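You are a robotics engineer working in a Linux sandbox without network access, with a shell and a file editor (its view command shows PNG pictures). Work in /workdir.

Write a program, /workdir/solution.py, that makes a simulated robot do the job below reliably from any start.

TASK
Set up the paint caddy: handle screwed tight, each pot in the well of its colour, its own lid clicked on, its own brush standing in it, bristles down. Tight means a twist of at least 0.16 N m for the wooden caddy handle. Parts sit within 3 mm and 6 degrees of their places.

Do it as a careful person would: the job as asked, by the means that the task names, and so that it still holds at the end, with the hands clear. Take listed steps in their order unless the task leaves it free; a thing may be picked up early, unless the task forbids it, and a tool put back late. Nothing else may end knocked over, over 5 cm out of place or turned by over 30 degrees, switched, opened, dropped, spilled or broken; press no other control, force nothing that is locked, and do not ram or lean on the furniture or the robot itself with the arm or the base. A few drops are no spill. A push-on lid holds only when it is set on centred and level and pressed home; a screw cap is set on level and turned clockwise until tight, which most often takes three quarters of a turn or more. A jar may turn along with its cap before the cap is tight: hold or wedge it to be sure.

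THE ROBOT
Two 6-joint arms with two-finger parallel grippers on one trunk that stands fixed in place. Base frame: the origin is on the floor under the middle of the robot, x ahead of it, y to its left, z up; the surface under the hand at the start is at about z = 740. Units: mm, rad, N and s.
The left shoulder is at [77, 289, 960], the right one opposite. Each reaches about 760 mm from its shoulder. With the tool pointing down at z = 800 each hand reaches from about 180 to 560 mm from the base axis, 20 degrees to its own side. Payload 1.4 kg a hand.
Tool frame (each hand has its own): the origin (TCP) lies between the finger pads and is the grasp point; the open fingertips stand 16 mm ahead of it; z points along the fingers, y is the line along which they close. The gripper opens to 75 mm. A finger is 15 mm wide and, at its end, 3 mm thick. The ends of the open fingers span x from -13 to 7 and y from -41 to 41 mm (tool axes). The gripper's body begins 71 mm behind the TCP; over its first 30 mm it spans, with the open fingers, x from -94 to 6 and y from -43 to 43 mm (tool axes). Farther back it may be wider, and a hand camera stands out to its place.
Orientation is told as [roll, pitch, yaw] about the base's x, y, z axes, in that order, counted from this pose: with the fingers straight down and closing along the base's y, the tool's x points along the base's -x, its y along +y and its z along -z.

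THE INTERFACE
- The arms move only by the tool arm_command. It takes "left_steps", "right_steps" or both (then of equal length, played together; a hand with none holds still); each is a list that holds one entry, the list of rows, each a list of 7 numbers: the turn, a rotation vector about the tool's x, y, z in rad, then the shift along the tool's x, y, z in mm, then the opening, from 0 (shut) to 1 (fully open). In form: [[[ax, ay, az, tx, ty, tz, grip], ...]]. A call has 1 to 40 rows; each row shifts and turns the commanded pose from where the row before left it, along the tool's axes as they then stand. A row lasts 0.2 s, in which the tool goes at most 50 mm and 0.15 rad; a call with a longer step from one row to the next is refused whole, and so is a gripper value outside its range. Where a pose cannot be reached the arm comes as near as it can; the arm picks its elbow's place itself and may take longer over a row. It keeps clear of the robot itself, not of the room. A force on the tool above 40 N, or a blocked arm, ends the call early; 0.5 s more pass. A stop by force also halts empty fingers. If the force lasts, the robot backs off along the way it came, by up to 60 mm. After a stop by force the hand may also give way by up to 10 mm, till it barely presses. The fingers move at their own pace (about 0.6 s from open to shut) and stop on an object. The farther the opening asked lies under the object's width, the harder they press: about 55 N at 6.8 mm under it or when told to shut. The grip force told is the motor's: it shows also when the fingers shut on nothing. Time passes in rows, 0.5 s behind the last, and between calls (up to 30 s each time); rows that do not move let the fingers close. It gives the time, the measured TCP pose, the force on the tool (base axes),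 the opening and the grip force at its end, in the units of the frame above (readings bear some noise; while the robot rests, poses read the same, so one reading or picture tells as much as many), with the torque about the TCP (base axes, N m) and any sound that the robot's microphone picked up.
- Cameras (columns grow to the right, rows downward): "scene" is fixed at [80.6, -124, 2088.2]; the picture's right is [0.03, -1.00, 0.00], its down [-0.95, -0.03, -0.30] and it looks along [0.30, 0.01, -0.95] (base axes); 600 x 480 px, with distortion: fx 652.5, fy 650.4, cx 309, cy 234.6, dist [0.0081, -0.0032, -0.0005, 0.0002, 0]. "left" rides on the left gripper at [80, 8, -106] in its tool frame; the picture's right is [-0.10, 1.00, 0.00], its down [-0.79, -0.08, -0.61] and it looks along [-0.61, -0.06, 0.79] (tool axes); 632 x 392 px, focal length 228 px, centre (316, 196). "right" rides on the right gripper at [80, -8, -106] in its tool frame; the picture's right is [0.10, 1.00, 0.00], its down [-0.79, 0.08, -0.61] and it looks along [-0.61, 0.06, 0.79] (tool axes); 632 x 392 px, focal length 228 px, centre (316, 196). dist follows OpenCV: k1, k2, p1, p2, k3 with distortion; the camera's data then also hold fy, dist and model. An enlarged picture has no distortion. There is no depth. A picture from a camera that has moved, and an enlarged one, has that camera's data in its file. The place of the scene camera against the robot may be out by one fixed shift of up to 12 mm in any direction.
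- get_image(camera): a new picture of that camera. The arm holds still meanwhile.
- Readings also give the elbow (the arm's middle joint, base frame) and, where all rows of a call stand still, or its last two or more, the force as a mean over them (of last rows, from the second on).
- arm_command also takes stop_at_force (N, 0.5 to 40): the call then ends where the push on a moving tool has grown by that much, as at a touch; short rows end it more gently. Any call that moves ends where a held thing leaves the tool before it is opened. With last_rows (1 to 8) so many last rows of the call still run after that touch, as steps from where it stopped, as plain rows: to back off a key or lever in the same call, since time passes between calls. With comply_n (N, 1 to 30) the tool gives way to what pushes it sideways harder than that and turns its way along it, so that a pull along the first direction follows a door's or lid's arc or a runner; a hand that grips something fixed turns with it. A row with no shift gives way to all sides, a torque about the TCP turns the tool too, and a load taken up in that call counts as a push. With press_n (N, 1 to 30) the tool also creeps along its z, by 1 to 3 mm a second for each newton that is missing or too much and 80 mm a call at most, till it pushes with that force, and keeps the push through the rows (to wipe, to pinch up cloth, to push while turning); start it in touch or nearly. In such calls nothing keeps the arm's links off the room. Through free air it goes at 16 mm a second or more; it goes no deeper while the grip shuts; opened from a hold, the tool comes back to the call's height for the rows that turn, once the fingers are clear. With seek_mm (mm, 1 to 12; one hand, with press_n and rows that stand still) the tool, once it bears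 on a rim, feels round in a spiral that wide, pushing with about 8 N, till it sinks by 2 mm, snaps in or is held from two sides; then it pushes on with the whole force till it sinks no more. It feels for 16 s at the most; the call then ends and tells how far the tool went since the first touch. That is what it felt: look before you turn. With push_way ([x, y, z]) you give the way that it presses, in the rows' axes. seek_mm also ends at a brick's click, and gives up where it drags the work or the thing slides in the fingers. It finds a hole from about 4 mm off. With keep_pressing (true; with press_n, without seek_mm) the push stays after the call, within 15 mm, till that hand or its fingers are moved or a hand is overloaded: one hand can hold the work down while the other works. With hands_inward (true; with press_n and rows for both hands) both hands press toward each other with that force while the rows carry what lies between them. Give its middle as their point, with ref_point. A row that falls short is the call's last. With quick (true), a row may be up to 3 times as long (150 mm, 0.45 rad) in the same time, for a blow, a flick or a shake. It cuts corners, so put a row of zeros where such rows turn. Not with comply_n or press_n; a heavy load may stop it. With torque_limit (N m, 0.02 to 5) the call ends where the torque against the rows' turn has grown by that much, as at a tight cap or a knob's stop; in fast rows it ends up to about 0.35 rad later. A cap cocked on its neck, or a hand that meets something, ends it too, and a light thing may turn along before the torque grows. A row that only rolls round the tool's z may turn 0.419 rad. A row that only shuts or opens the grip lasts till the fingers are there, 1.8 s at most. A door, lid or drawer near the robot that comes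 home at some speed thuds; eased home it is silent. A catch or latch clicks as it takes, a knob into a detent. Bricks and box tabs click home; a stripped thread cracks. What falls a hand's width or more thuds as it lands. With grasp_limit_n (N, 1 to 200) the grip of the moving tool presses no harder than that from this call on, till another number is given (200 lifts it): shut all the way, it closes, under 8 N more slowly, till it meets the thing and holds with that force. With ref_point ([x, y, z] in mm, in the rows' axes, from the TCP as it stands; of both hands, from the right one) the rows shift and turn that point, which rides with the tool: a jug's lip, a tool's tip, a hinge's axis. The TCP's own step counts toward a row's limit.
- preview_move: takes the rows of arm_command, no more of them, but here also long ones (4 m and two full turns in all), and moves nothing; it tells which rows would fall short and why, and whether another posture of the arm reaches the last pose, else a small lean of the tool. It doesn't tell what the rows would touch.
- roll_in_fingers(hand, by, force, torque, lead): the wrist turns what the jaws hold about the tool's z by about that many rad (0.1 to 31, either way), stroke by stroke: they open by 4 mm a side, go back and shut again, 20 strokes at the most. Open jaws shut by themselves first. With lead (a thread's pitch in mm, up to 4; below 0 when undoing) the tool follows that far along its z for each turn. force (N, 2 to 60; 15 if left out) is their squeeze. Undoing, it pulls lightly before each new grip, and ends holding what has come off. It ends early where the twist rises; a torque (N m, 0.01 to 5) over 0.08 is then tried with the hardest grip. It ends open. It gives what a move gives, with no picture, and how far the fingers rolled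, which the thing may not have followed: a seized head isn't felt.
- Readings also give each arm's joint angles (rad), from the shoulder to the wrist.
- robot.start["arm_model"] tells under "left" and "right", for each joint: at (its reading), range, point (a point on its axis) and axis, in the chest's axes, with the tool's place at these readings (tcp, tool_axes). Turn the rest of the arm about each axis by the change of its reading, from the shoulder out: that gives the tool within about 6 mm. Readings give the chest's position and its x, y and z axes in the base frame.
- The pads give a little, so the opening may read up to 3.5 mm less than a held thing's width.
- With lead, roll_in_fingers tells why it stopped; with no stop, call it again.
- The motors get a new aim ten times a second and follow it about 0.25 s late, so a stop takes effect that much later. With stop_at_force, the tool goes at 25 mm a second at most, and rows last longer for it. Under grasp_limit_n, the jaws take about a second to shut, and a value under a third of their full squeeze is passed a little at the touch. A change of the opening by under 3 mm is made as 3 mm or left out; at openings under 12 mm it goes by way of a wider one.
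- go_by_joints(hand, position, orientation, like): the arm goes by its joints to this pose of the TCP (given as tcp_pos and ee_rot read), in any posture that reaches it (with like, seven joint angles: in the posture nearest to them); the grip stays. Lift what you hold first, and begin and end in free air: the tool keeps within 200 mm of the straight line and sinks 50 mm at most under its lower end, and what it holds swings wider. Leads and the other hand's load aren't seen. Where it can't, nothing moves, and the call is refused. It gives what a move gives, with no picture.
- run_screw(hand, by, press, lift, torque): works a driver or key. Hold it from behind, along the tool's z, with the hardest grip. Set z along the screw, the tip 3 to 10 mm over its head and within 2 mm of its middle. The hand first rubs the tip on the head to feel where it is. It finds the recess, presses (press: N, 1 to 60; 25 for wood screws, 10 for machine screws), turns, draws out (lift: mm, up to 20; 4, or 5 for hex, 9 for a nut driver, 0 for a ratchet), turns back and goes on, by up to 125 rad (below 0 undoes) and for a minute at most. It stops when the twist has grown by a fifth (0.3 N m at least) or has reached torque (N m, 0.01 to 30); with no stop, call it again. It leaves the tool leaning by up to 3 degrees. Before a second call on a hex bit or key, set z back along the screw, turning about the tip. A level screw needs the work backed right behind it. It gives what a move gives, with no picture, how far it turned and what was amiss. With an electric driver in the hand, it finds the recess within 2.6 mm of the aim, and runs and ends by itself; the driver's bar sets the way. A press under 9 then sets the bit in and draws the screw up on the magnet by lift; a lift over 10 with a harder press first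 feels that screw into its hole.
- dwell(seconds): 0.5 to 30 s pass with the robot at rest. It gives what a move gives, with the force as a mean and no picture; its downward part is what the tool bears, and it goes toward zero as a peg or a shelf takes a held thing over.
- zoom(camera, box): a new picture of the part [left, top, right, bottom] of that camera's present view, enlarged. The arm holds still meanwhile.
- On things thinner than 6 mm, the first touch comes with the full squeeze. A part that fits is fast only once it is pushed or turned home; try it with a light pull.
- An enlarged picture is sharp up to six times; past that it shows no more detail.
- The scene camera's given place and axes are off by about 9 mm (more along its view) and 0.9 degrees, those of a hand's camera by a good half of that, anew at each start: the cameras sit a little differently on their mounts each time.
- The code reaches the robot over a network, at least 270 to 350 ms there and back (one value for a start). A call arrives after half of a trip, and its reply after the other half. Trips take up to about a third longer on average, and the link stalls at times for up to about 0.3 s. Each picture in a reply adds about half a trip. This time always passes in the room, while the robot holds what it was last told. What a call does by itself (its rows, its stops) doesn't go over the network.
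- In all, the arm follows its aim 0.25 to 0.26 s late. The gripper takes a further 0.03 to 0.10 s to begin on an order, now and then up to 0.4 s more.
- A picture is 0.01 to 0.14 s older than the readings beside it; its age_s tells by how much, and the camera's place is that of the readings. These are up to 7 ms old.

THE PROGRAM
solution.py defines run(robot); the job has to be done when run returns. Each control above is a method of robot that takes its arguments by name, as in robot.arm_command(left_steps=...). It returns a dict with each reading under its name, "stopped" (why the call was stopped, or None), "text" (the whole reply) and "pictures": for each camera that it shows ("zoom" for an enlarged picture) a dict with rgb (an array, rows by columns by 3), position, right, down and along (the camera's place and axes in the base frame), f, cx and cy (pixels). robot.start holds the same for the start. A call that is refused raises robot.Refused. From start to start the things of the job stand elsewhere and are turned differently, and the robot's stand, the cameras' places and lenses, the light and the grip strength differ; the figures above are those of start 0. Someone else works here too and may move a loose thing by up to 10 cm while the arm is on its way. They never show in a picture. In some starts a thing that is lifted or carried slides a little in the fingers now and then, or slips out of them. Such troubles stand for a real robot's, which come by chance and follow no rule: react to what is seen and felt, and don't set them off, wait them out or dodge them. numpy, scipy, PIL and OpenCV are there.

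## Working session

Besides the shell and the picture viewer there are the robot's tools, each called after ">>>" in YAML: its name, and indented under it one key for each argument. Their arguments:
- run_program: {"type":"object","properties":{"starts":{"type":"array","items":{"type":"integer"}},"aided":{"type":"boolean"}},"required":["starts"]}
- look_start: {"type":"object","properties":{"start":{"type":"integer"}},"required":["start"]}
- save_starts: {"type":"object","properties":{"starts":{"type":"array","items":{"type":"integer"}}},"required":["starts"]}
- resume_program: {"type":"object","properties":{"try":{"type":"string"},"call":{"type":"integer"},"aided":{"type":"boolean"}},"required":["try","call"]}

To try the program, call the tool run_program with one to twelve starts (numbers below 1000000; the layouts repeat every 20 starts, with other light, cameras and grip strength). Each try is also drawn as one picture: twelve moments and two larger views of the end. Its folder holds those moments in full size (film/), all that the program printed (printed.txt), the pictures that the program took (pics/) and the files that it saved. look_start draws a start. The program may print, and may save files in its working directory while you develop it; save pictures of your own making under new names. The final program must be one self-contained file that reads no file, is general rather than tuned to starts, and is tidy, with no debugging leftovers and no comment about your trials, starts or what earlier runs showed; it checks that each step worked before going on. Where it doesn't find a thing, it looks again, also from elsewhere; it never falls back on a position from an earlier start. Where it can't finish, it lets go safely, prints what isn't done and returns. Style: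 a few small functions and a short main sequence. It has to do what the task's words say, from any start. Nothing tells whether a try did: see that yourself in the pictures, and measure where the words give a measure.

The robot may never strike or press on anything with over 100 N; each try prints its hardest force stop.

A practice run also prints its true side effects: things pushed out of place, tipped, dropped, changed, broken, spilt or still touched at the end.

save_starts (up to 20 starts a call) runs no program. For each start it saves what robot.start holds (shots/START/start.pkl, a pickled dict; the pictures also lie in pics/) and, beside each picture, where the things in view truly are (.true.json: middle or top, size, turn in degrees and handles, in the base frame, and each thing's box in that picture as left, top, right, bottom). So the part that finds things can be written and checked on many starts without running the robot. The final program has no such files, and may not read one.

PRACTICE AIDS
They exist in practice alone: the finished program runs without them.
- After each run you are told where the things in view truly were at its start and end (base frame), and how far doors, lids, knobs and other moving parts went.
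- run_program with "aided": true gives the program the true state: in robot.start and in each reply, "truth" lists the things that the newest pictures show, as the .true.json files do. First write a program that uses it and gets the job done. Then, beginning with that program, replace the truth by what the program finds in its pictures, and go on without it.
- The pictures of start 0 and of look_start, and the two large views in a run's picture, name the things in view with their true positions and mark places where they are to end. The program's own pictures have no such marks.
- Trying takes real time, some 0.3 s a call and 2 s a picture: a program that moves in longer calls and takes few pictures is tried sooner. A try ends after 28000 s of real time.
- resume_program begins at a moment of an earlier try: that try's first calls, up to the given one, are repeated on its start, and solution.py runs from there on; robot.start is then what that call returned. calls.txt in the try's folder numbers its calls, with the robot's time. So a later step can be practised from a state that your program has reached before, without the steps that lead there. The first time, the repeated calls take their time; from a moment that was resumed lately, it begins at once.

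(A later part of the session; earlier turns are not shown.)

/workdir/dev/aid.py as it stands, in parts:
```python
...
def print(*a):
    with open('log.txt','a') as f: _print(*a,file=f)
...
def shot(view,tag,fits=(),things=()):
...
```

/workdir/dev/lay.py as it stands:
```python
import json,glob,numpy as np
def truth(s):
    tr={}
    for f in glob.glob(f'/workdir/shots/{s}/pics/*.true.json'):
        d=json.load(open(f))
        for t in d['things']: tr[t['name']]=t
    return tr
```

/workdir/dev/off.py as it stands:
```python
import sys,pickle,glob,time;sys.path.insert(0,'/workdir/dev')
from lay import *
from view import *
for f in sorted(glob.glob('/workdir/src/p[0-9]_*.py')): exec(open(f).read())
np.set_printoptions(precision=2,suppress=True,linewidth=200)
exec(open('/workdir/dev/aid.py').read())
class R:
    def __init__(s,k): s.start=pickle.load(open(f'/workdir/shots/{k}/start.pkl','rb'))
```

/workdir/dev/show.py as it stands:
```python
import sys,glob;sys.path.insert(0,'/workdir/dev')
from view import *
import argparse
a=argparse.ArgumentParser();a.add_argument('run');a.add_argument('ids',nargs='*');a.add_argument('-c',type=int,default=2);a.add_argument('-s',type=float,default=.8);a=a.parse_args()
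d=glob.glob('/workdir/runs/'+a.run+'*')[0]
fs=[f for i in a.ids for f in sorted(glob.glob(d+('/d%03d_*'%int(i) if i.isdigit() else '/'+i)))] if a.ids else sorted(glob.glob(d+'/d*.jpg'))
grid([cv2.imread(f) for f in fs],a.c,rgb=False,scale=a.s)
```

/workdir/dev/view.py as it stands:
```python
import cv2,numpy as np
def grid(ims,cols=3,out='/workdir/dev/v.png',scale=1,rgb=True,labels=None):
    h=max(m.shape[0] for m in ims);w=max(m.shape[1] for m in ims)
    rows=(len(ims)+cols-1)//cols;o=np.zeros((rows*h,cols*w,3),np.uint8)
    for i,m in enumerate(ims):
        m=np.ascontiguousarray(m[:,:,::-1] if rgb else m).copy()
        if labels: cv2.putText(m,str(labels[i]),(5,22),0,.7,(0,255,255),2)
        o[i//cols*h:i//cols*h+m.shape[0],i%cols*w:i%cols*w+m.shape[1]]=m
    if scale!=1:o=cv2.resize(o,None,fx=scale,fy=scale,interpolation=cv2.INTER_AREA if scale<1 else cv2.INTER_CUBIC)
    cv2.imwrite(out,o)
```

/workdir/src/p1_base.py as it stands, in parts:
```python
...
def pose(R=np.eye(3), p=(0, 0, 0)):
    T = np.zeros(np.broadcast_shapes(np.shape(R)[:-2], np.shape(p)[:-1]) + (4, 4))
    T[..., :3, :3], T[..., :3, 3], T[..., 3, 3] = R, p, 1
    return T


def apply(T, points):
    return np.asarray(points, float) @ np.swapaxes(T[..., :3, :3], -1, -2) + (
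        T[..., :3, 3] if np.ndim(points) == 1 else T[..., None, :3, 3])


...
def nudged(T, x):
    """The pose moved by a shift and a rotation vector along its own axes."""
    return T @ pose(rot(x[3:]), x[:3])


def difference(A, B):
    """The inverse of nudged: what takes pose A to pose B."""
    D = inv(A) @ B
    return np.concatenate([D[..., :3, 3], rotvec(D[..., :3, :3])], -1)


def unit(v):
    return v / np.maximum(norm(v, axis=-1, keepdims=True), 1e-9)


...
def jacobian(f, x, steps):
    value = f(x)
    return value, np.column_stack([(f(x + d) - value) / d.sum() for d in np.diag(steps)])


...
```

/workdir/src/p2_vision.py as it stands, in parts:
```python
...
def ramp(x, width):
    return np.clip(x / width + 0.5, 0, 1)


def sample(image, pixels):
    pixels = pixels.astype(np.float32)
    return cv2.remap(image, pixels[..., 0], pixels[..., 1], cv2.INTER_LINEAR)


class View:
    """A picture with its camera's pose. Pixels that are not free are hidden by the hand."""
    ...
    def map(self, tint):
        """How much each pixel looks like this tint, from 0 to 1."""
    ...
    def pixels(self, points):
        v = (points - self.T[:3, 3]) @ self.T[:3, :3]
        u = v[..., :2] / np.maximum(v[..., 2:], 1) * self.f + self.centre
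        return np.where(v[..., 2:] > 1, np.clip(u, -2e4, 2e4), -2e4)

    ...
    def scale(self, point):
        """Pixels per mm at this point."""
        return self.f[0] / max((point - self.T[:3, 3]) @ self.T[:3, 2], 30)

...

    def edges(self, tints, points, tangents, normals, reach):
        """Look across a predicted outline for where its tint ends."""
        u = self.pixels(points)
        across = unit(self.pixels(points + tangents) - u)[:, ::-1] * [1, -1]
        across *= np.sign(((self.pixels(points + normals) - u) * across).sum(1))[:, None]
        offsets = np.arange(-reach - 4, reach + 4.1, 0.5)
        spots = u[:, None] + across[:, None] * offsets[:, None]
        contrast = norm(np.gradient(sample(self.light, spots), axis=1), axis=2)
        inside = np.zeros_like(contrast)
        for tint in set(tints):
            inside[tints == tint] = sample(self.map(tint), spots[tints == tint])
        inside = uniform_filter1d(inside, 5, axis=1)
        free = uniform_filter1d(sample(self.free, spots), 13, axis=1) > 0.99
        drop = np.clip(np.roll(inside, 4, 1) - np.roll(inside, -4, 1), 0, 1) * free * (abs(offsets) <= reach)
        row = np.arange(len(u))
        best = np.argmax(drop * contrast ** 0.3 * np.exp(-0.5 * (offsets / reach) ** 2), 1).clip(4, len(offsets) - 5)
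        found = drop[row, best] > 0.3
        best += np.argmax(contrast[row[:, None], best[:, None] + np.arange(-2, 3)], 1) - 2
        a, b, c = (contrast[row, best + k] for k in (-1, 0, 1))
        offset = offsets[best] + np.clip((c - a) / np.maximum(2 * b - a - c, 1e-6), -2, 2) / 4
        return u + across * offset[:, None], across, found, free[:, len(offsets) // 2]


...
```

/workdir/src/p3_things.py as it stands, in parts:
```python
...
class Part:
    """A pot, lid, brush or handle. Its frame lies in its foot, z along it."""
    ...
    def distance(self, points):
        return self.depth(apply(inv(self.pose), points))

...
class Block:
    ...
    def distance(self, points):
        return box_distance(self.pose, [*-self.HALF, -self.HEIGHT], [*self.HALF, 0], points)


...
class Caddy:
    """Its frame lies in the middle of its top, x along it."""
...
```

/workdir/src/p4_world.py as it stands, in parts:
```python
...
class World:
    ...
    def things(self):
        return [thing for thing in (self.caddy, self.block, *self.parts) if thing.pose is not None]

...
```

```bash
cd /workdir; grep -v -e hover runs/014_start2/log.txt | cut -c1-170 | sed 's/\.0,/,/g; s/  */ /g' | awk '/=====/{n++} n==1||n==3||n==4||n==5||n==7||n==8'; cut -d: -f1 runs/014_start2/replies.txt | grep -v '^#' | sed 's/[0-9.]*//g' | sort | uniq -c | sort -n | head -5
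```

```text
===== red pot left 8.0
see red pot 103 0.92 [530.3 262.4 769.9] ([529, 261, 771.0], -19, 0)
at [ 0.7 -0.3 1.7]
width 47.2 16.5
held red pot 69 1.01 [ 1.5 -1.6 2.9] [-1. -1.1 -0. ] [527.9 262.4 811.1] ([527, 262, 810.0], -20, 1)
held red pot 69 1.01 [-0. 0. -0.1] [ 0.1 0.3 -0. ] [484.3 171.7 825. ] ([484, 172, 826.0], -4, 1)
caddy 275 1.0 [471.4 35.4 771.6] -92.1 [472, 36, 764.0] -92.0
held red pot 68 1.01 [0. 0.1 0.3] [-0.3 -0.8 -0. ] [481.6 172.4 808.7] ([481, 172, 809.0], -4, 2)
14 [ 0.4 0.5 15.3] [-0.2 0. 0. ] [ 0.6 -0.1 0.6] None []
0 [0.2 0.2 1.2] [ 0. -0.2 0.1] [ 0.4 -0.2 0.3] None []
F3 [ 0.3 -0.1 -0.1] [ 0.1 -0.1 0.1] [-1.5 1. 2.1] None []
held red pot 31 0.47 [ 0.7 -1.9 -1.4] [-1.4 1.7 0. ] [484. 171.2 778. ] ([482, 172, 780.0], -4, 2)
relax [ 0.5 -0.1 -0.1] [ 0.1 -0.2 0.1] [-2.1 0.6 0.5] None []
caddy 268 0.92 [471.8 35.9 771.8] -92.0 [472, 36, 764.0] -92.0
see red pot 75 0.67 [482.8 171.9 777.7] ([482, 172, 779.0], -3, 0)
===== green pot left 30.0
see green pot 105 0.94 [654.6 277.6 769.2] ([653, 279, 771.0], -166, 0)
at [-0.7 0.8 0.7]
width 47.2 16.1
held green pot 73 0.95 [-0.1 0.5 2.5] [-0. 2.5 0. ] [657.1 278.1 808.3] ([654, 278, 807.0], -166, 0)
held green pot 77 1.01 [ 0.4 -0.1 -0.2] [ 0. -0.7 0. ] [474.7 -28.8 823.6] ([474, -29, 824.0], 155, 1)
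caddy 122 0.99 [471.9 37.2 772.3] -91.9 [472, 36, 764.0] -92.0
held green pot 66 0.87 [ 0.4 -0. -0.2] [-0.1 -1.9 0. ] [473.7 -23.4 803.7] ([473, -24, 804.0], 155, 0)
14 [ 0.5 -0.3 14.5] [-0.1 -0.2 -0.1] [-0.8 -0.6 1.8] None []
0 [ 0.3 -0.2 0.1] [ 0.1 -0.1 0.1] [-0. -0.3 0.7] None []
F3 [-0.2 -0. -1.6] [0.2 0.1 0.2] [ 0.1 -0.2 4. ] None []
held green pot 31 0.41 [-0.8 0.1 0.2] [ 0.3 0.7 -0. ] [474.6 -24.3 777.6] ([475, -26, 779.0], 155, 1)
relax [-0.3 -0.6 -1.4] [0.4 0. 0.4] [-1.2 0.3 3.2] None []
caddy 128 0.78 [472.3 36.1 773.3] -91.9 [472, 36, 764.0] -92.0
see green pot 71 0.63 [476.4 -26. 779.3] ([475, -26, 779.0], 155, 0)
===== red lid left 15.0
see red lid 55 0.69 [331.9 -94.2 751.2] ([331, -96, 751.0], -93, 0)
at [-0.1 -0.6 0. ]
width 54.2 28.6
held red lid 47 0.94 [-0.1 -1.4 0.8] [-0.6 -0.7 -0. ] [331.3 -93.8 785.8] ([331, -94, 785.0], -93, 1)
held red lid 30 0.6 [-0.3 0.5 0.7] [1.2 1.5 0. ] [484.3 174.5 840.7] ([484, 176, 840.0], -58, 1)
caddy 220 0.76 [470.8 34.2 772.4] -92.2 [472, 36, 764.0] -92.0
held red lid 31 0.62 [-0.2 0.1 0.1] [ 0.4 -0.5 -0. ] [481.2 172.3 824.6] ([480, 172, 823.0], -58, 0)
8 [ 0.3 -0.8 9.3] [ 0.2 -0.2 0. ] [-0. 0.2 2. ] None []
4 [-0.1 0.2 4.4] [-0. -0. 0.] [ 0.2 -0. 0.5] None []
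F3 [-0.6 0.8 1. ] [-0.2 0.1 -0. ] [0.2 0.2 2.8] None []
F6 [-0.8 0.3 0.6] [ 0. 0.1 -0. ] [-1.3 0.8 6.2] None []
F9 [-0.4 0.2 -0.1] [ 0. 0.2 -0. ] [-2.3 1. 9.7] None []
F12 [-0.4 0.2 -1.3] [ 0. 0.1 -0. ] [-0.2 0.6 17.3] None []
F15 [-0.8 0.4 -2.8] [ 0. 0.1 -0. ] [ 0. 1.2 18.6] None ['heard: snap']
F18 [-0.3 0.2 -3.2] [ 0. 0.2 -0. ] [-1.6 1.6 19.6] None []
F22 [-2.2 0.8 -5.9] [ 0. 0.5 -0. ] [-1.1 1.4 24.9] None []
F26 [ -3.2 1.1 -12.9] [ 0. 0.8 -0.1] [-0.2 0.8 26.8] None []
held red lid 29 0.64 [-0.4 0.6 5.9] [0.7 1.1 0. ] [477.8 172.1 804.3] ([482, 172, 811.0], -57, 0)
relax [ 0.9 -0.2 -7.8] [ 0. -0.3 -0.1] [-1.6 1.1 10.1] None []
caddy 219 0.72 [472.2 34.5 773.1] -92.2 [472, 36, 764.0] -92.0
see red lid 53 0.66 [484.8 170.2 812. ] ([483, 172, 811.0], -57, 0)
===== yellow lid left 15.0
see yellow lid 53 0.66 [437. 365. 751.7] ([435, 362, 751.0], 174, 0)
at [-0.1 -0. 0.1]
width 54.6 25.7
held yellow lid 46 0.92 [ 0.5 -0.3 0.3] [ 0.4 -0.1 -0. ] [437.3 364.9 789.7] ([435, 364, 790.0], 174, 0)
held yellow lid 32 0.63 [-0.2 -0. 0.3] [-0.6 1.2 -0. ] [480.1 95.5 840.6] ([481, 97, 840.0], 70, 0)
caddy 120 0.71 [470.9 34.6 772.5] -92.2 [472, 36, 764.0] -92.0
held yellow lid 31 0.61 [ 0.1 0. -0. ] [ 0.2 0.2 -0. ] [478.8 96. 826.6] ([479, 95, 827.0], 70, 1)
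8 [-0.7 -0.3 9. ] [-0. -0. 0.1] [-0.2 0.2 2. ] None []
4 [-0.6 -0.4 8.5] [-0. -0. 0.1] [-0.5 0. 4.4] None []
F3 [-0.3 -0.5 9.7] [0.1 0. 0.1] [-2.2 0.4 3. ] None []
F6 [-0.7 0.1 8.8] [0. 0. 0.] [ 1.8 -0.6 6.1] None []
F9 [-0.1 -0.2 8.2] [0.1 0. 0. ] [-2. 0.3 8.4] None []
F12 [ 0.2 -1. 6.3] [ 0.2 -0.2 -0. ] [-1.2 -0.1 10.6] None []
F15 [-0.2 -0.3 5.1] [-0.1 -0.2 0. ] [-0.3 -1.5 13.4] None []
F18 [ 0.5 -0.5 4.6] [ 0.1 -0.1 -0.1] [-3. -0. 18.3] None []
F22 [-1.2 -0.3 2.9] [-0.2 -0.4 0. ] [-0.1 -1. 20.6] None []
F26 [-1.9 -0.3 -6.3] [ 1.1 -0. -0.6] [-0.2 0.2 23.8] None []
held yellow lid 14 0.27 [ 3.6 -0.2 -1.3] [-0.8 -0.8 -0. ] [475.9 92.7 803.9] ([479, 93, 816.0], 66, 16)
relax [ 1.1 -0.8 -3.2] [ 0.7 -0.4 -0.6] [-1.9 0.1 4.8] None []
caddy 182 0.71 [472.6 36. 772.6] -92.0 [472, 36, 764.0] -92.0
see yellow lid 20 0.25 [479.5 89.6 808.4] ([480, 93, 817.0], 66, 16)
===== red brush right 52.0
see red brush 70 1.0 [ 430.7 -250.6 821.8] ([433, -251, 822.0], -78, 0)
at [-0. -1.3 -2.2]
width 14.3 16.3
held red brush 61 1.0 [-2.4 -1.6 1.1] [-0.3 2. -0. ] [ 430.8 -249.4 883.6] ([432, -249, 884.0], -77, 0)
held red brush 61 1.0 [-0.7 -0.4 -0.1] [-0.1 0.4 -0. ] [482.3 171.7 930.6] ([483, 173, 932.0], -38, 0)
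caddy 0 0.0 [471.7 35.1 772.6] -92.1 [472, 36, 764.0] -92.0
held red brush 61 0.98 [ 0. -0.4 -0.1] [-0. -0.5 0. ] [481.2 171.2 907.4] ([481, 173, 907.0], -38, 1)
60 [-0.5 -0.2 58.3] [-0. 0.4 0. ] [0. 0.4 0.6] None []
30 [ 0.4 -0.3 33.2] [0.2 0.1 0. ] [0.1 0.7 0.8] None []
5 [ 0.5 -0.1 6.5] [ 0. -0. 0.] [-0.1 -0. 1. ] None []
F1 [-0.3 -0.7 1.9] [-0.1 0.4 -0. ] [0.4 0.2 0.9] None []
F2 [-0.3 -1.4 -1. ] [ 0. 0.5 -0. ] [-0.3 -0.1 3.2] None []
held red brush 35 0.57 [-0.2 -0.4 0. ] [-0.3 0.3 -0. ] [481.9 169.3 823.8] ([482, 171, 826.0], -38, 1)
relax [-0.1 -1.2 -0.9] [ 0. 0.4 -0. ] [-1. -0.6 1.5] None []
caddy 0 0.0 [471.7 35.1 772.6] -92.1 [472, 36, 764.0] -92.0
see red brush 67 0.71 [483.9 171.1 827.3] ([484, 172, 826.0], -38, 0)
===== yellow brush right 38.0
see yellow brush 96 1.0 [ 439.9 -296. 822.7] ([442, -296, 822.0], -78, 0)
at [ 1. 0.3 -0.8]
width 14.0 16.8
held yellow brush 54 1.0 [-2.1 0.9 0.9] [ 0.6 1.7 -0. ] [ 439.3 -295.7 883.2] ([441, -295, 884.0], -79, 1)
held yellow brush 52 0.96 [-1.2 0.8 0.2] [ 0.2 0.4 -0. ] [479.2 94.2 930.9] ([481, 96, 932.0], -3, 0)
caddy 30 0.45 [470.2 35.4 772.6] -92.7 [472, 36, 764.0] -92.0
held yellow brush 52 0.96 [-0.6 0.3 0. ] [ 0.2 0.4 -0. ] [479.7 96.9 911.1] ([482, 99, 911.0], -3, 1)
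60 [ 1. 0.2 59. ] [ 0.1 0.4 -0. ] [2. 1.6 0.1] None []
30 [ 0.2 -0.5 29.9] [ 0.1 0.3 -0. ] [0.2 0. 0.8] None []
5 [ 0.3 -0.9 6.8] [0.1 0.1 0. ] [ 0.2 -0.1 0.6] None []
F1 [-0.8 -1.8 4.4] [0.1 0.3 0.1] [-0.3 0. 0.7] None []
F2 [-1.6 -0.9 0.1] [-0.2 0.6 0.1] [-1.1 -1.6 0.9] None []
held yellow brush 21 0.39 [-0.4 -0.2 -0. ] [0.2 0.8 0. ] [477.7 95.8 825.3] ([478, 97, 826.0], -2, 1)
relax [-2. -0.6 0.1] [-0.2 0.6 0.1] [-1.4 -1.7 -0.1] None []
caddy 57 0.49 [472.9 37.3 773.2] -91.9 [472, 36, 764.0] -92.0
see yellow brush 57 0.59 [478. 97.6 827. ] ([479, 99, 826.0], -2, 0)
      2 heard
     38 taken
     54  times; it has an f, cx and cy of its own
     72 right joints allow a turn about the tool's z of
    128 left joints allow a turn about the tool's z of
```

```bash
cd /workdir; ls runs/014_start2 | grep jpg | sed -n 20,38p | tr '\n' ' '; python3 dev/show.py 014 22 24 26 28 33 35 -s .75
```

```text
d020_caddy.jpg d021_held_green_pot.jpg d022_held_green_pot.jpg d023_caddy.jpg d024_green_pot.jpg d025_red_lid.jpg d026_held_red_lid.jpg d027_held_red_lid.jpg d028_caddy.jpg d029_held_red_lid.jpg d030_held_red_lid.jpg d031_caddy.jpg d032_red_lid.jpg d033_yellow_lid.jpg d034_held_yellow_lid.jpg d035_held_yellow_lid.jpg d036_caddy.jpg d037_held_yellow_lid.jpg d038_held_yellow_lid.jpg 
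```

View /workdir/dev/v.png

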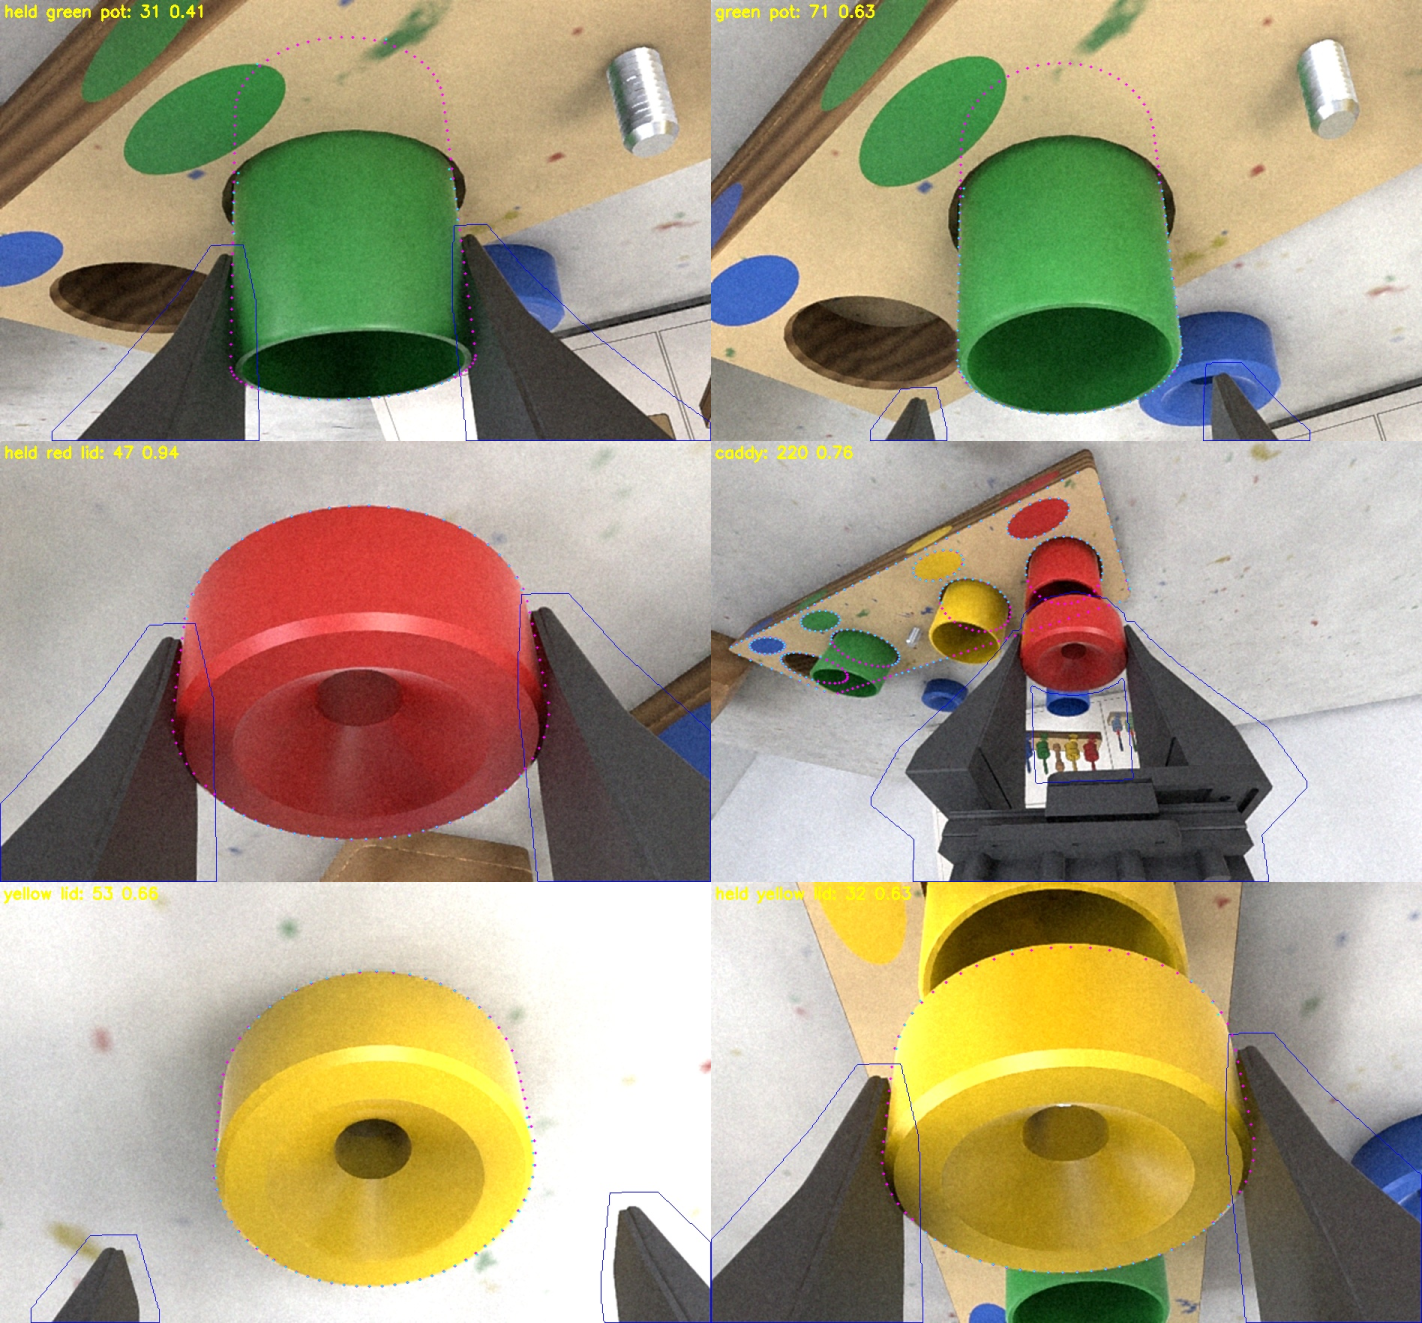

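```bash
cd /workdir; python3 - <<'E'
s=open('src/p2_vision.py').read()
a=s.index('    def edges(');
s=s[:a]+'''    def edges(self, tints, points, tangents, normals, reach, fine):
        """Look across a predicted outline for where its tint ends or, if fine, for any edge."""
        u, inner = self.pixels(points), self.pixels(points - 2.5 * normals)
        across = unit(self.pixels(points + tangents) - u)[:, ::-1] * [1, -1]
        across *= np.sign(((u - inner) * across).sum(1))[:, None]
        offsets = np.arange(-reach - 4, reach + 4.1, 0.5)
        spots = np.concatenate([u[:, None] + across[:, None] * offsets[:, None], inner[:, None]], 1)
        inside = np.zeros(spots.shape[:2])
        for tint in set(tints):
            inside[tints == tint] = sample(self.map(tint), spots[tints == tint])
        anchor, inside, spots = inside[:, -1:], uniform_filter1d(inside[:, :-1], 5, axis=1), spots[:, :-1]
        light = sample(self.light, spots)
        contrast = norm(np.gradient(light, axis=1), axis=2)
        sharp = contrast / (uniform_filter1d(norm(light, axis=2), 9, axis=1) + 0.05)
        free = uniform_filter1d(sample(self.free, spots), 11, axis=1) > 0.99
        drop = np.clip(np.roll(inside, 4, 1) - np.roll(inside, -4, 1), 0, 1)
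        if fine:
            drop = np.maximum(drop, 0.6 * anchor * ramp(sharp - 0.035, 0.03))
        drop *= free * (abs(offsets) <= reach)
        row = np.arange(len(u))
        best = np.argmax(drop * sharp ** 0.5 * np.exp(-0.5 * (offsets / reach) ** 2), 1).clip(4, len(offsets) - 5)
        found = drop[row, best] > 0.3
        best += np.argmax(contrast[row[:, None], best[:, None] + np.arange(-2, 3)], 1) - 2
        a, b, c = (contrast[row, best + k] for k in (-1, 0, 1))
        offset = offsets[best] + np.clip((c - a) / np.maximum(2 * b - a - c, 1e-6), -2, 2) / 4
        return u + across * offset[:, None], across, found, free[:, len(offsets) // 2]


def unhidden(points, eye, others):
    """Which points can be seen from eye past the other things."""
    steps = np.r_[2:20:2, 20:200:5]
    sights = points[:, None] + unit(eye - points)[:, None] * steps[:, None]
    clear = np.ones(len(points), bool)
    for other in others:
        if other.distance(sights[::8, ::3]).min() < 40:
            clear &= (other.distance(sights) > np.minimum(0.15 * steps - 1, 1)).all(1)
    return clear


class Fit:
    """A thing's pose, refined until its outline lies on the edges in the views.

    spread is how far the guess may be off along and about the thing's own axes.
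    """

    def __init__(self, thing, views, guess, spread, reach=8.0, others=()):
        spread, x = np.maximum(spread, 1e-6), np.zeros(6)
        others = [other for other in others if other is not thing]
        for stage, share in enumerate((1, 0.7, 0.5, 0.3, 0.15, 0.08, 0)):
            T, seen, self.visible = nudged(guess, x), [], 0
            for view in views:
                outline = thing.outline(apply(inv(T), view.T[:3, 3]))
                clear = unhidden(apply(T, outline[1]), view.T[:3, 3], others)
                if not clear.any():
                    continue
                tints, points, tangents, normals = (column[clear] for column in outline)
                span = np.clip(reach * share * view.scale(T[:3, 3]), 3, 60)
                u, across, found, free = view.edges(tints, apply(T, points), tangents @ T[:3, :3].T,
                                                    normals @ T[:3, :3].T, span, stage > 3)
                seen.append((view, points[found], u[found], across[found], max(span / 4, 0.7)))
                self.visible += free.sum()

            def misses(x):
                T = nudged(guess, x)
                return np.concatenate([[]] + [((view.pixels(apply(T, points)) - u) * across).sum(1) / width
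                                              for view, points, u, across, width in seen])

            for _ in range(3):
                miss, J = jacobian(misses, x, [1e-2] * 3 + [1e-4] * 3)
                weighted = J.T / (1 + miss ** 2) ** 1.5
                self.covariance = inv(weighted @ J + np.diag(spread ** -2.0))
                x = x - self.covariance @ (weighted @ miss + x / spread ** 2)
        self.pose = nudged(guess, x)
        self.count = int((abs(misses(x)) < 2).sum())
        self.share = self.count / max(self.visible, 1)
        self.seen, self.miss = seen, misses(x)  # DEV

    def good(self, count=25, share=0.6):
        return self.count >= count and self.share >= share
'''
open('src/p2_vision.py','w').write(s)
E
cat >> dev/off.py <<'E'
def undump(d):
    v=View(dict(rgb=d['rgb'],f=d['f'][0],cx=d['c'][0]+.5,cy=d['c'][1]+.5),d['T'],d['white']);v.free=np.float32(d['free']);v.tool=d['tool'];return v
E
cat > dev/prof.py <<'E'
exec(open('/workdir/dev/off.py').read())
import os
os.makedirs('/tmp/o',exist_ok=True);os.chdir('/tmp/o');os.system('rm -f /tmp/o/*')
kind=sys.argv[1];V=[x for r in sys.argv[2:] for x in pickle.load(open(glob.glob('/workdir/runs/'+r+'*/views.pkl')[0],'rb')) if x[0]==kind]
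R=[]
for k,t,T,d in V:
    v=undump(d);p=Part(k,t);c=Caddy();c.pose=pose(p=[T[0,3],T[1,3],772])
    f=Fit(p,[v],T,[5,5,5,.05,.05,0],5,[c] if 744<T[2,3]<768 and k=='pot' else [])
    dd=difference(T,f.pose);print(t,f.count,round(f.share,2),'rms %.2f'%np.sqrt(np.median(f.miss**2)),f.pose[:3,3],dd[:3],np.degrees(np.arccos(f.pose[2,2])).round(1),np.sqrt(np.diag(f.covariance))[:3].round(2)*10)
    shot(v,t,[f],[(p,f.pose)])
    if f.share>.8:
        view,pts,u,ac,w=f.seen[0];R+=list(zip(pts[:,2].round(1),-f.miss*w/v.scale(T[:3,3])))
R=np.array(R)
for z in np.unique((R[:,0]//3)):
    m=R[R[:,0]//3==z];print(m[:,0].mean().round(1),len(m),np.median(m[:,1]).round(2),end=' | ')
E
python3 dev/prof.py lid 014; python3 dev/prof.py pot 014
```

```text
red 73 0.91 rms 0.71 [332.6 -95.1 739.3] [ 0.6 -0.8 -1. ] 2.7 [0.9 1.3 1.5]
red 48 0.96 rms 0.46 [331.5 -94.  774.7] [ 0.1 -0.1 -0.1] 1.1 [1.3 1.9 1.8]
red 47 0.94 rms 0.39 [484.6 174.3 829.1] [ 0.3 -0.5 -0.6] 0.9 [1.4 2.1 1.9]
red 37 0.74 rms 0.50 [481.2 172.5 813.5] [-0.   0.1 -0. ] 0.7 [1.6 2.3 2. ]
red 31 0.67 rms 0.31 [477.3 172.2 793.3] [-0.1  0.1  0. ] 1.8 [1.6 2.1 1.7]
red 60 0.75 rms 0.44 [484.6 170.3 801.1] [-0.   0.1  0.1] 1.9 [0.9 1.1 1.2]
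yellow 65 0.81 rms 0.75 [437.9 365.1 739.9] [ 0.8  0.1 -0.8] 2.3 [2.  0.9 2. ]
yellow 47 0.94 rms 0.38 [438.  365.1 778.3] [ 0.6  0.1 -0.5] 1.6 [2.2 0.7 1.8]
yellow 48 0.96 rms 0.41 [480.2  95.6 829.4] [ 0.1  0.  -0.2] 0.6 [2.5 0.8 1.9]
yellow 48 0.96 rms 0.39 [479.   95.7 815.1] [ 0.3  0.1 -0.4] 1.7 [2.4 0.7 1.8]
yellow 15 0.29 rms 1.29 [476.3  90.5 791.4] [ 1.8  1.2 -1.5] 3.0 [3.9 1.2 3. ]
yellow 32 0.4 rms 1.59 [480.   93.2 802.2] [-3.7 -0.3  4.9] 7.9 [2.7 0.8 4.1]
green 59 0.74 rms 0.68 [366.7 170.2 740.1] [ 0.6 -0.5 -0.7] 1.4 [1.8 1.1 1.7]
green 46 0.9 rms 0.29 [367.3 169.  781.5] [ 0. -0. -0.] 1.5 [2.3 1.3 1.7]
green 47 0.92 rms 0.43 [477.2 -26.3 827.8] [ 0.3 -0.2 -0.4] 0.7 [2.5 1.4 1.8]
green 44 0.86 rms 0.51 [473.9 -25.5 812.7] [ 0.1 -0.  -0.3] 0.6 [2.6 1.4 1.7]
green 42 0.86 rms 0.27 [469.4 -22.4 788.2] [-0.2  0.1  0. ] 1.7 [2.7 1.2 1.6]
green 39 0.56 rms 0.70 [477.5 -28.3 800.4] [-1.4  0.7  9.5] 0.9 [1.8 1.  1.4]
0.5 274 -0.0 | 4.6 3 -0.11 | 7.1 4 -0.2 | 9.6 4 -0.19 | 13.4 8 -0.23 | 17.1 4 -0.33 | 19.2 55 0.14 | 22.0 250 -0.0 | red 112 1.0 rms 0.37 [530.8 262.3 738.9] [-0.1 -0.   0. ] 0.9 [0.6 0.5 1.2]
red 70 1.03 rms 0.33 [528.6 261.9 780.1] [ 0. -0.  0.] 1.5 [0.8 0.7 2. ]
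red 69 1.0 rms 0.34 [484.7 171.4 794.1] [0.  0.  0.1] 1.1 [0.8 0.8 2. ]
red 69 1.03 rms 0.33 [482.2 172.4 777.7] [ 0. -0. -0.] 0.9 [0.8 0.8 2.1]
red 26 1.08 rms 0.17 [482.9 171.8 748.4] [-0.5  1.7  1.4] 1.4 [4.9 4.8 2.8]
red 66 0.99 rms 0.45 [483.2 172.  746.7] [0.1 0.3 0.1] 0.8 [3.9 2.6 1.4]
yellow 111 0.99 rms 0.42 [523.3 427.3 739.5] [-0.1 -0.   0.1] 1.2 [0.7 0.5 1.3]
yellow 68 1.0 rms 0.28 [521.9 426.4 779.7] [-0.  0.  0.] 1.7 [0.8 0.7 1.9]
yellow 69 1.01 rms 0.43 [477.3  92.2 791.8] [0. 0. 0.] 1.5 [0.8 0.7 2. ]
yellow 68 1.0 rms 0.37 [480.  101.1 776.8] [ 0.  0. -0.] 0.2 [0.9 0.7 2. ]
yellow 26 1.0 rms 0.11 [480.8 100.  748. ] [-0.2  0.2  0.1] 0.7 [5.8 3.  2.4]
yellow 68 0.97 rms 0.13 [481.   99.  748.3] [-0.3 -0.   0.1] 0.4 [3.4 1.3 1.1]
green 110 0.98 rms 0.37 [655.2 277.5 738.3] [ 0.  -0.1  0. ] 1.3 [1.  0.6 1.1]
green 74 0.96 rms 0.34 [656.2 278.1 777.3] [ 0. -0. -0.] 1.6 [2.2 0.6 1. ]
green 73 0.96 rms 0.47 [474.  -28.  792.7] [-0.  0.  0.] 1.9 [2.2 0.7 1. ]
green 73 0.96 rms 0.48 [473.8 -23.2 773. ] [-0.7  0.2  0.3] 1.3 [2.3 0.7 1.1]
green 30 0.97 rms 0.26 [475.2 -24.7 746.6] [ 0.1 -0.  -0. ] 1.1 [5.3 1.9 1.8]
green 68 1.0 rms 0.32 [476.9 -26.4 748.4] [-0.2  0.   0.1] 1.4 [4.2 1.3 1.3]
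1.0 348 0.01 | 5.0 24 0.11 | 7.5 24 0.11 | 10.0 24 0.13 | 12.5 24 0.09 | 16.2 48 0.04 | 20.0 24 0.03 | 22.5 32 0.03 | 25.0 36 0.02 | 27.5 29 0.05 | 31.1 44 0.06 | 35.0 13 0.04 | 37.5 12 0.05 | 40.0 12 0.02 | 42.5 12 0.02 | 46.2 24 0.0 | 50.0 12 -0.02 | 52.5 12 -0.01 | 55.0 12 -0.02 | 57.5 12 -0.04 | 62.0 488 -0.01 | 
```

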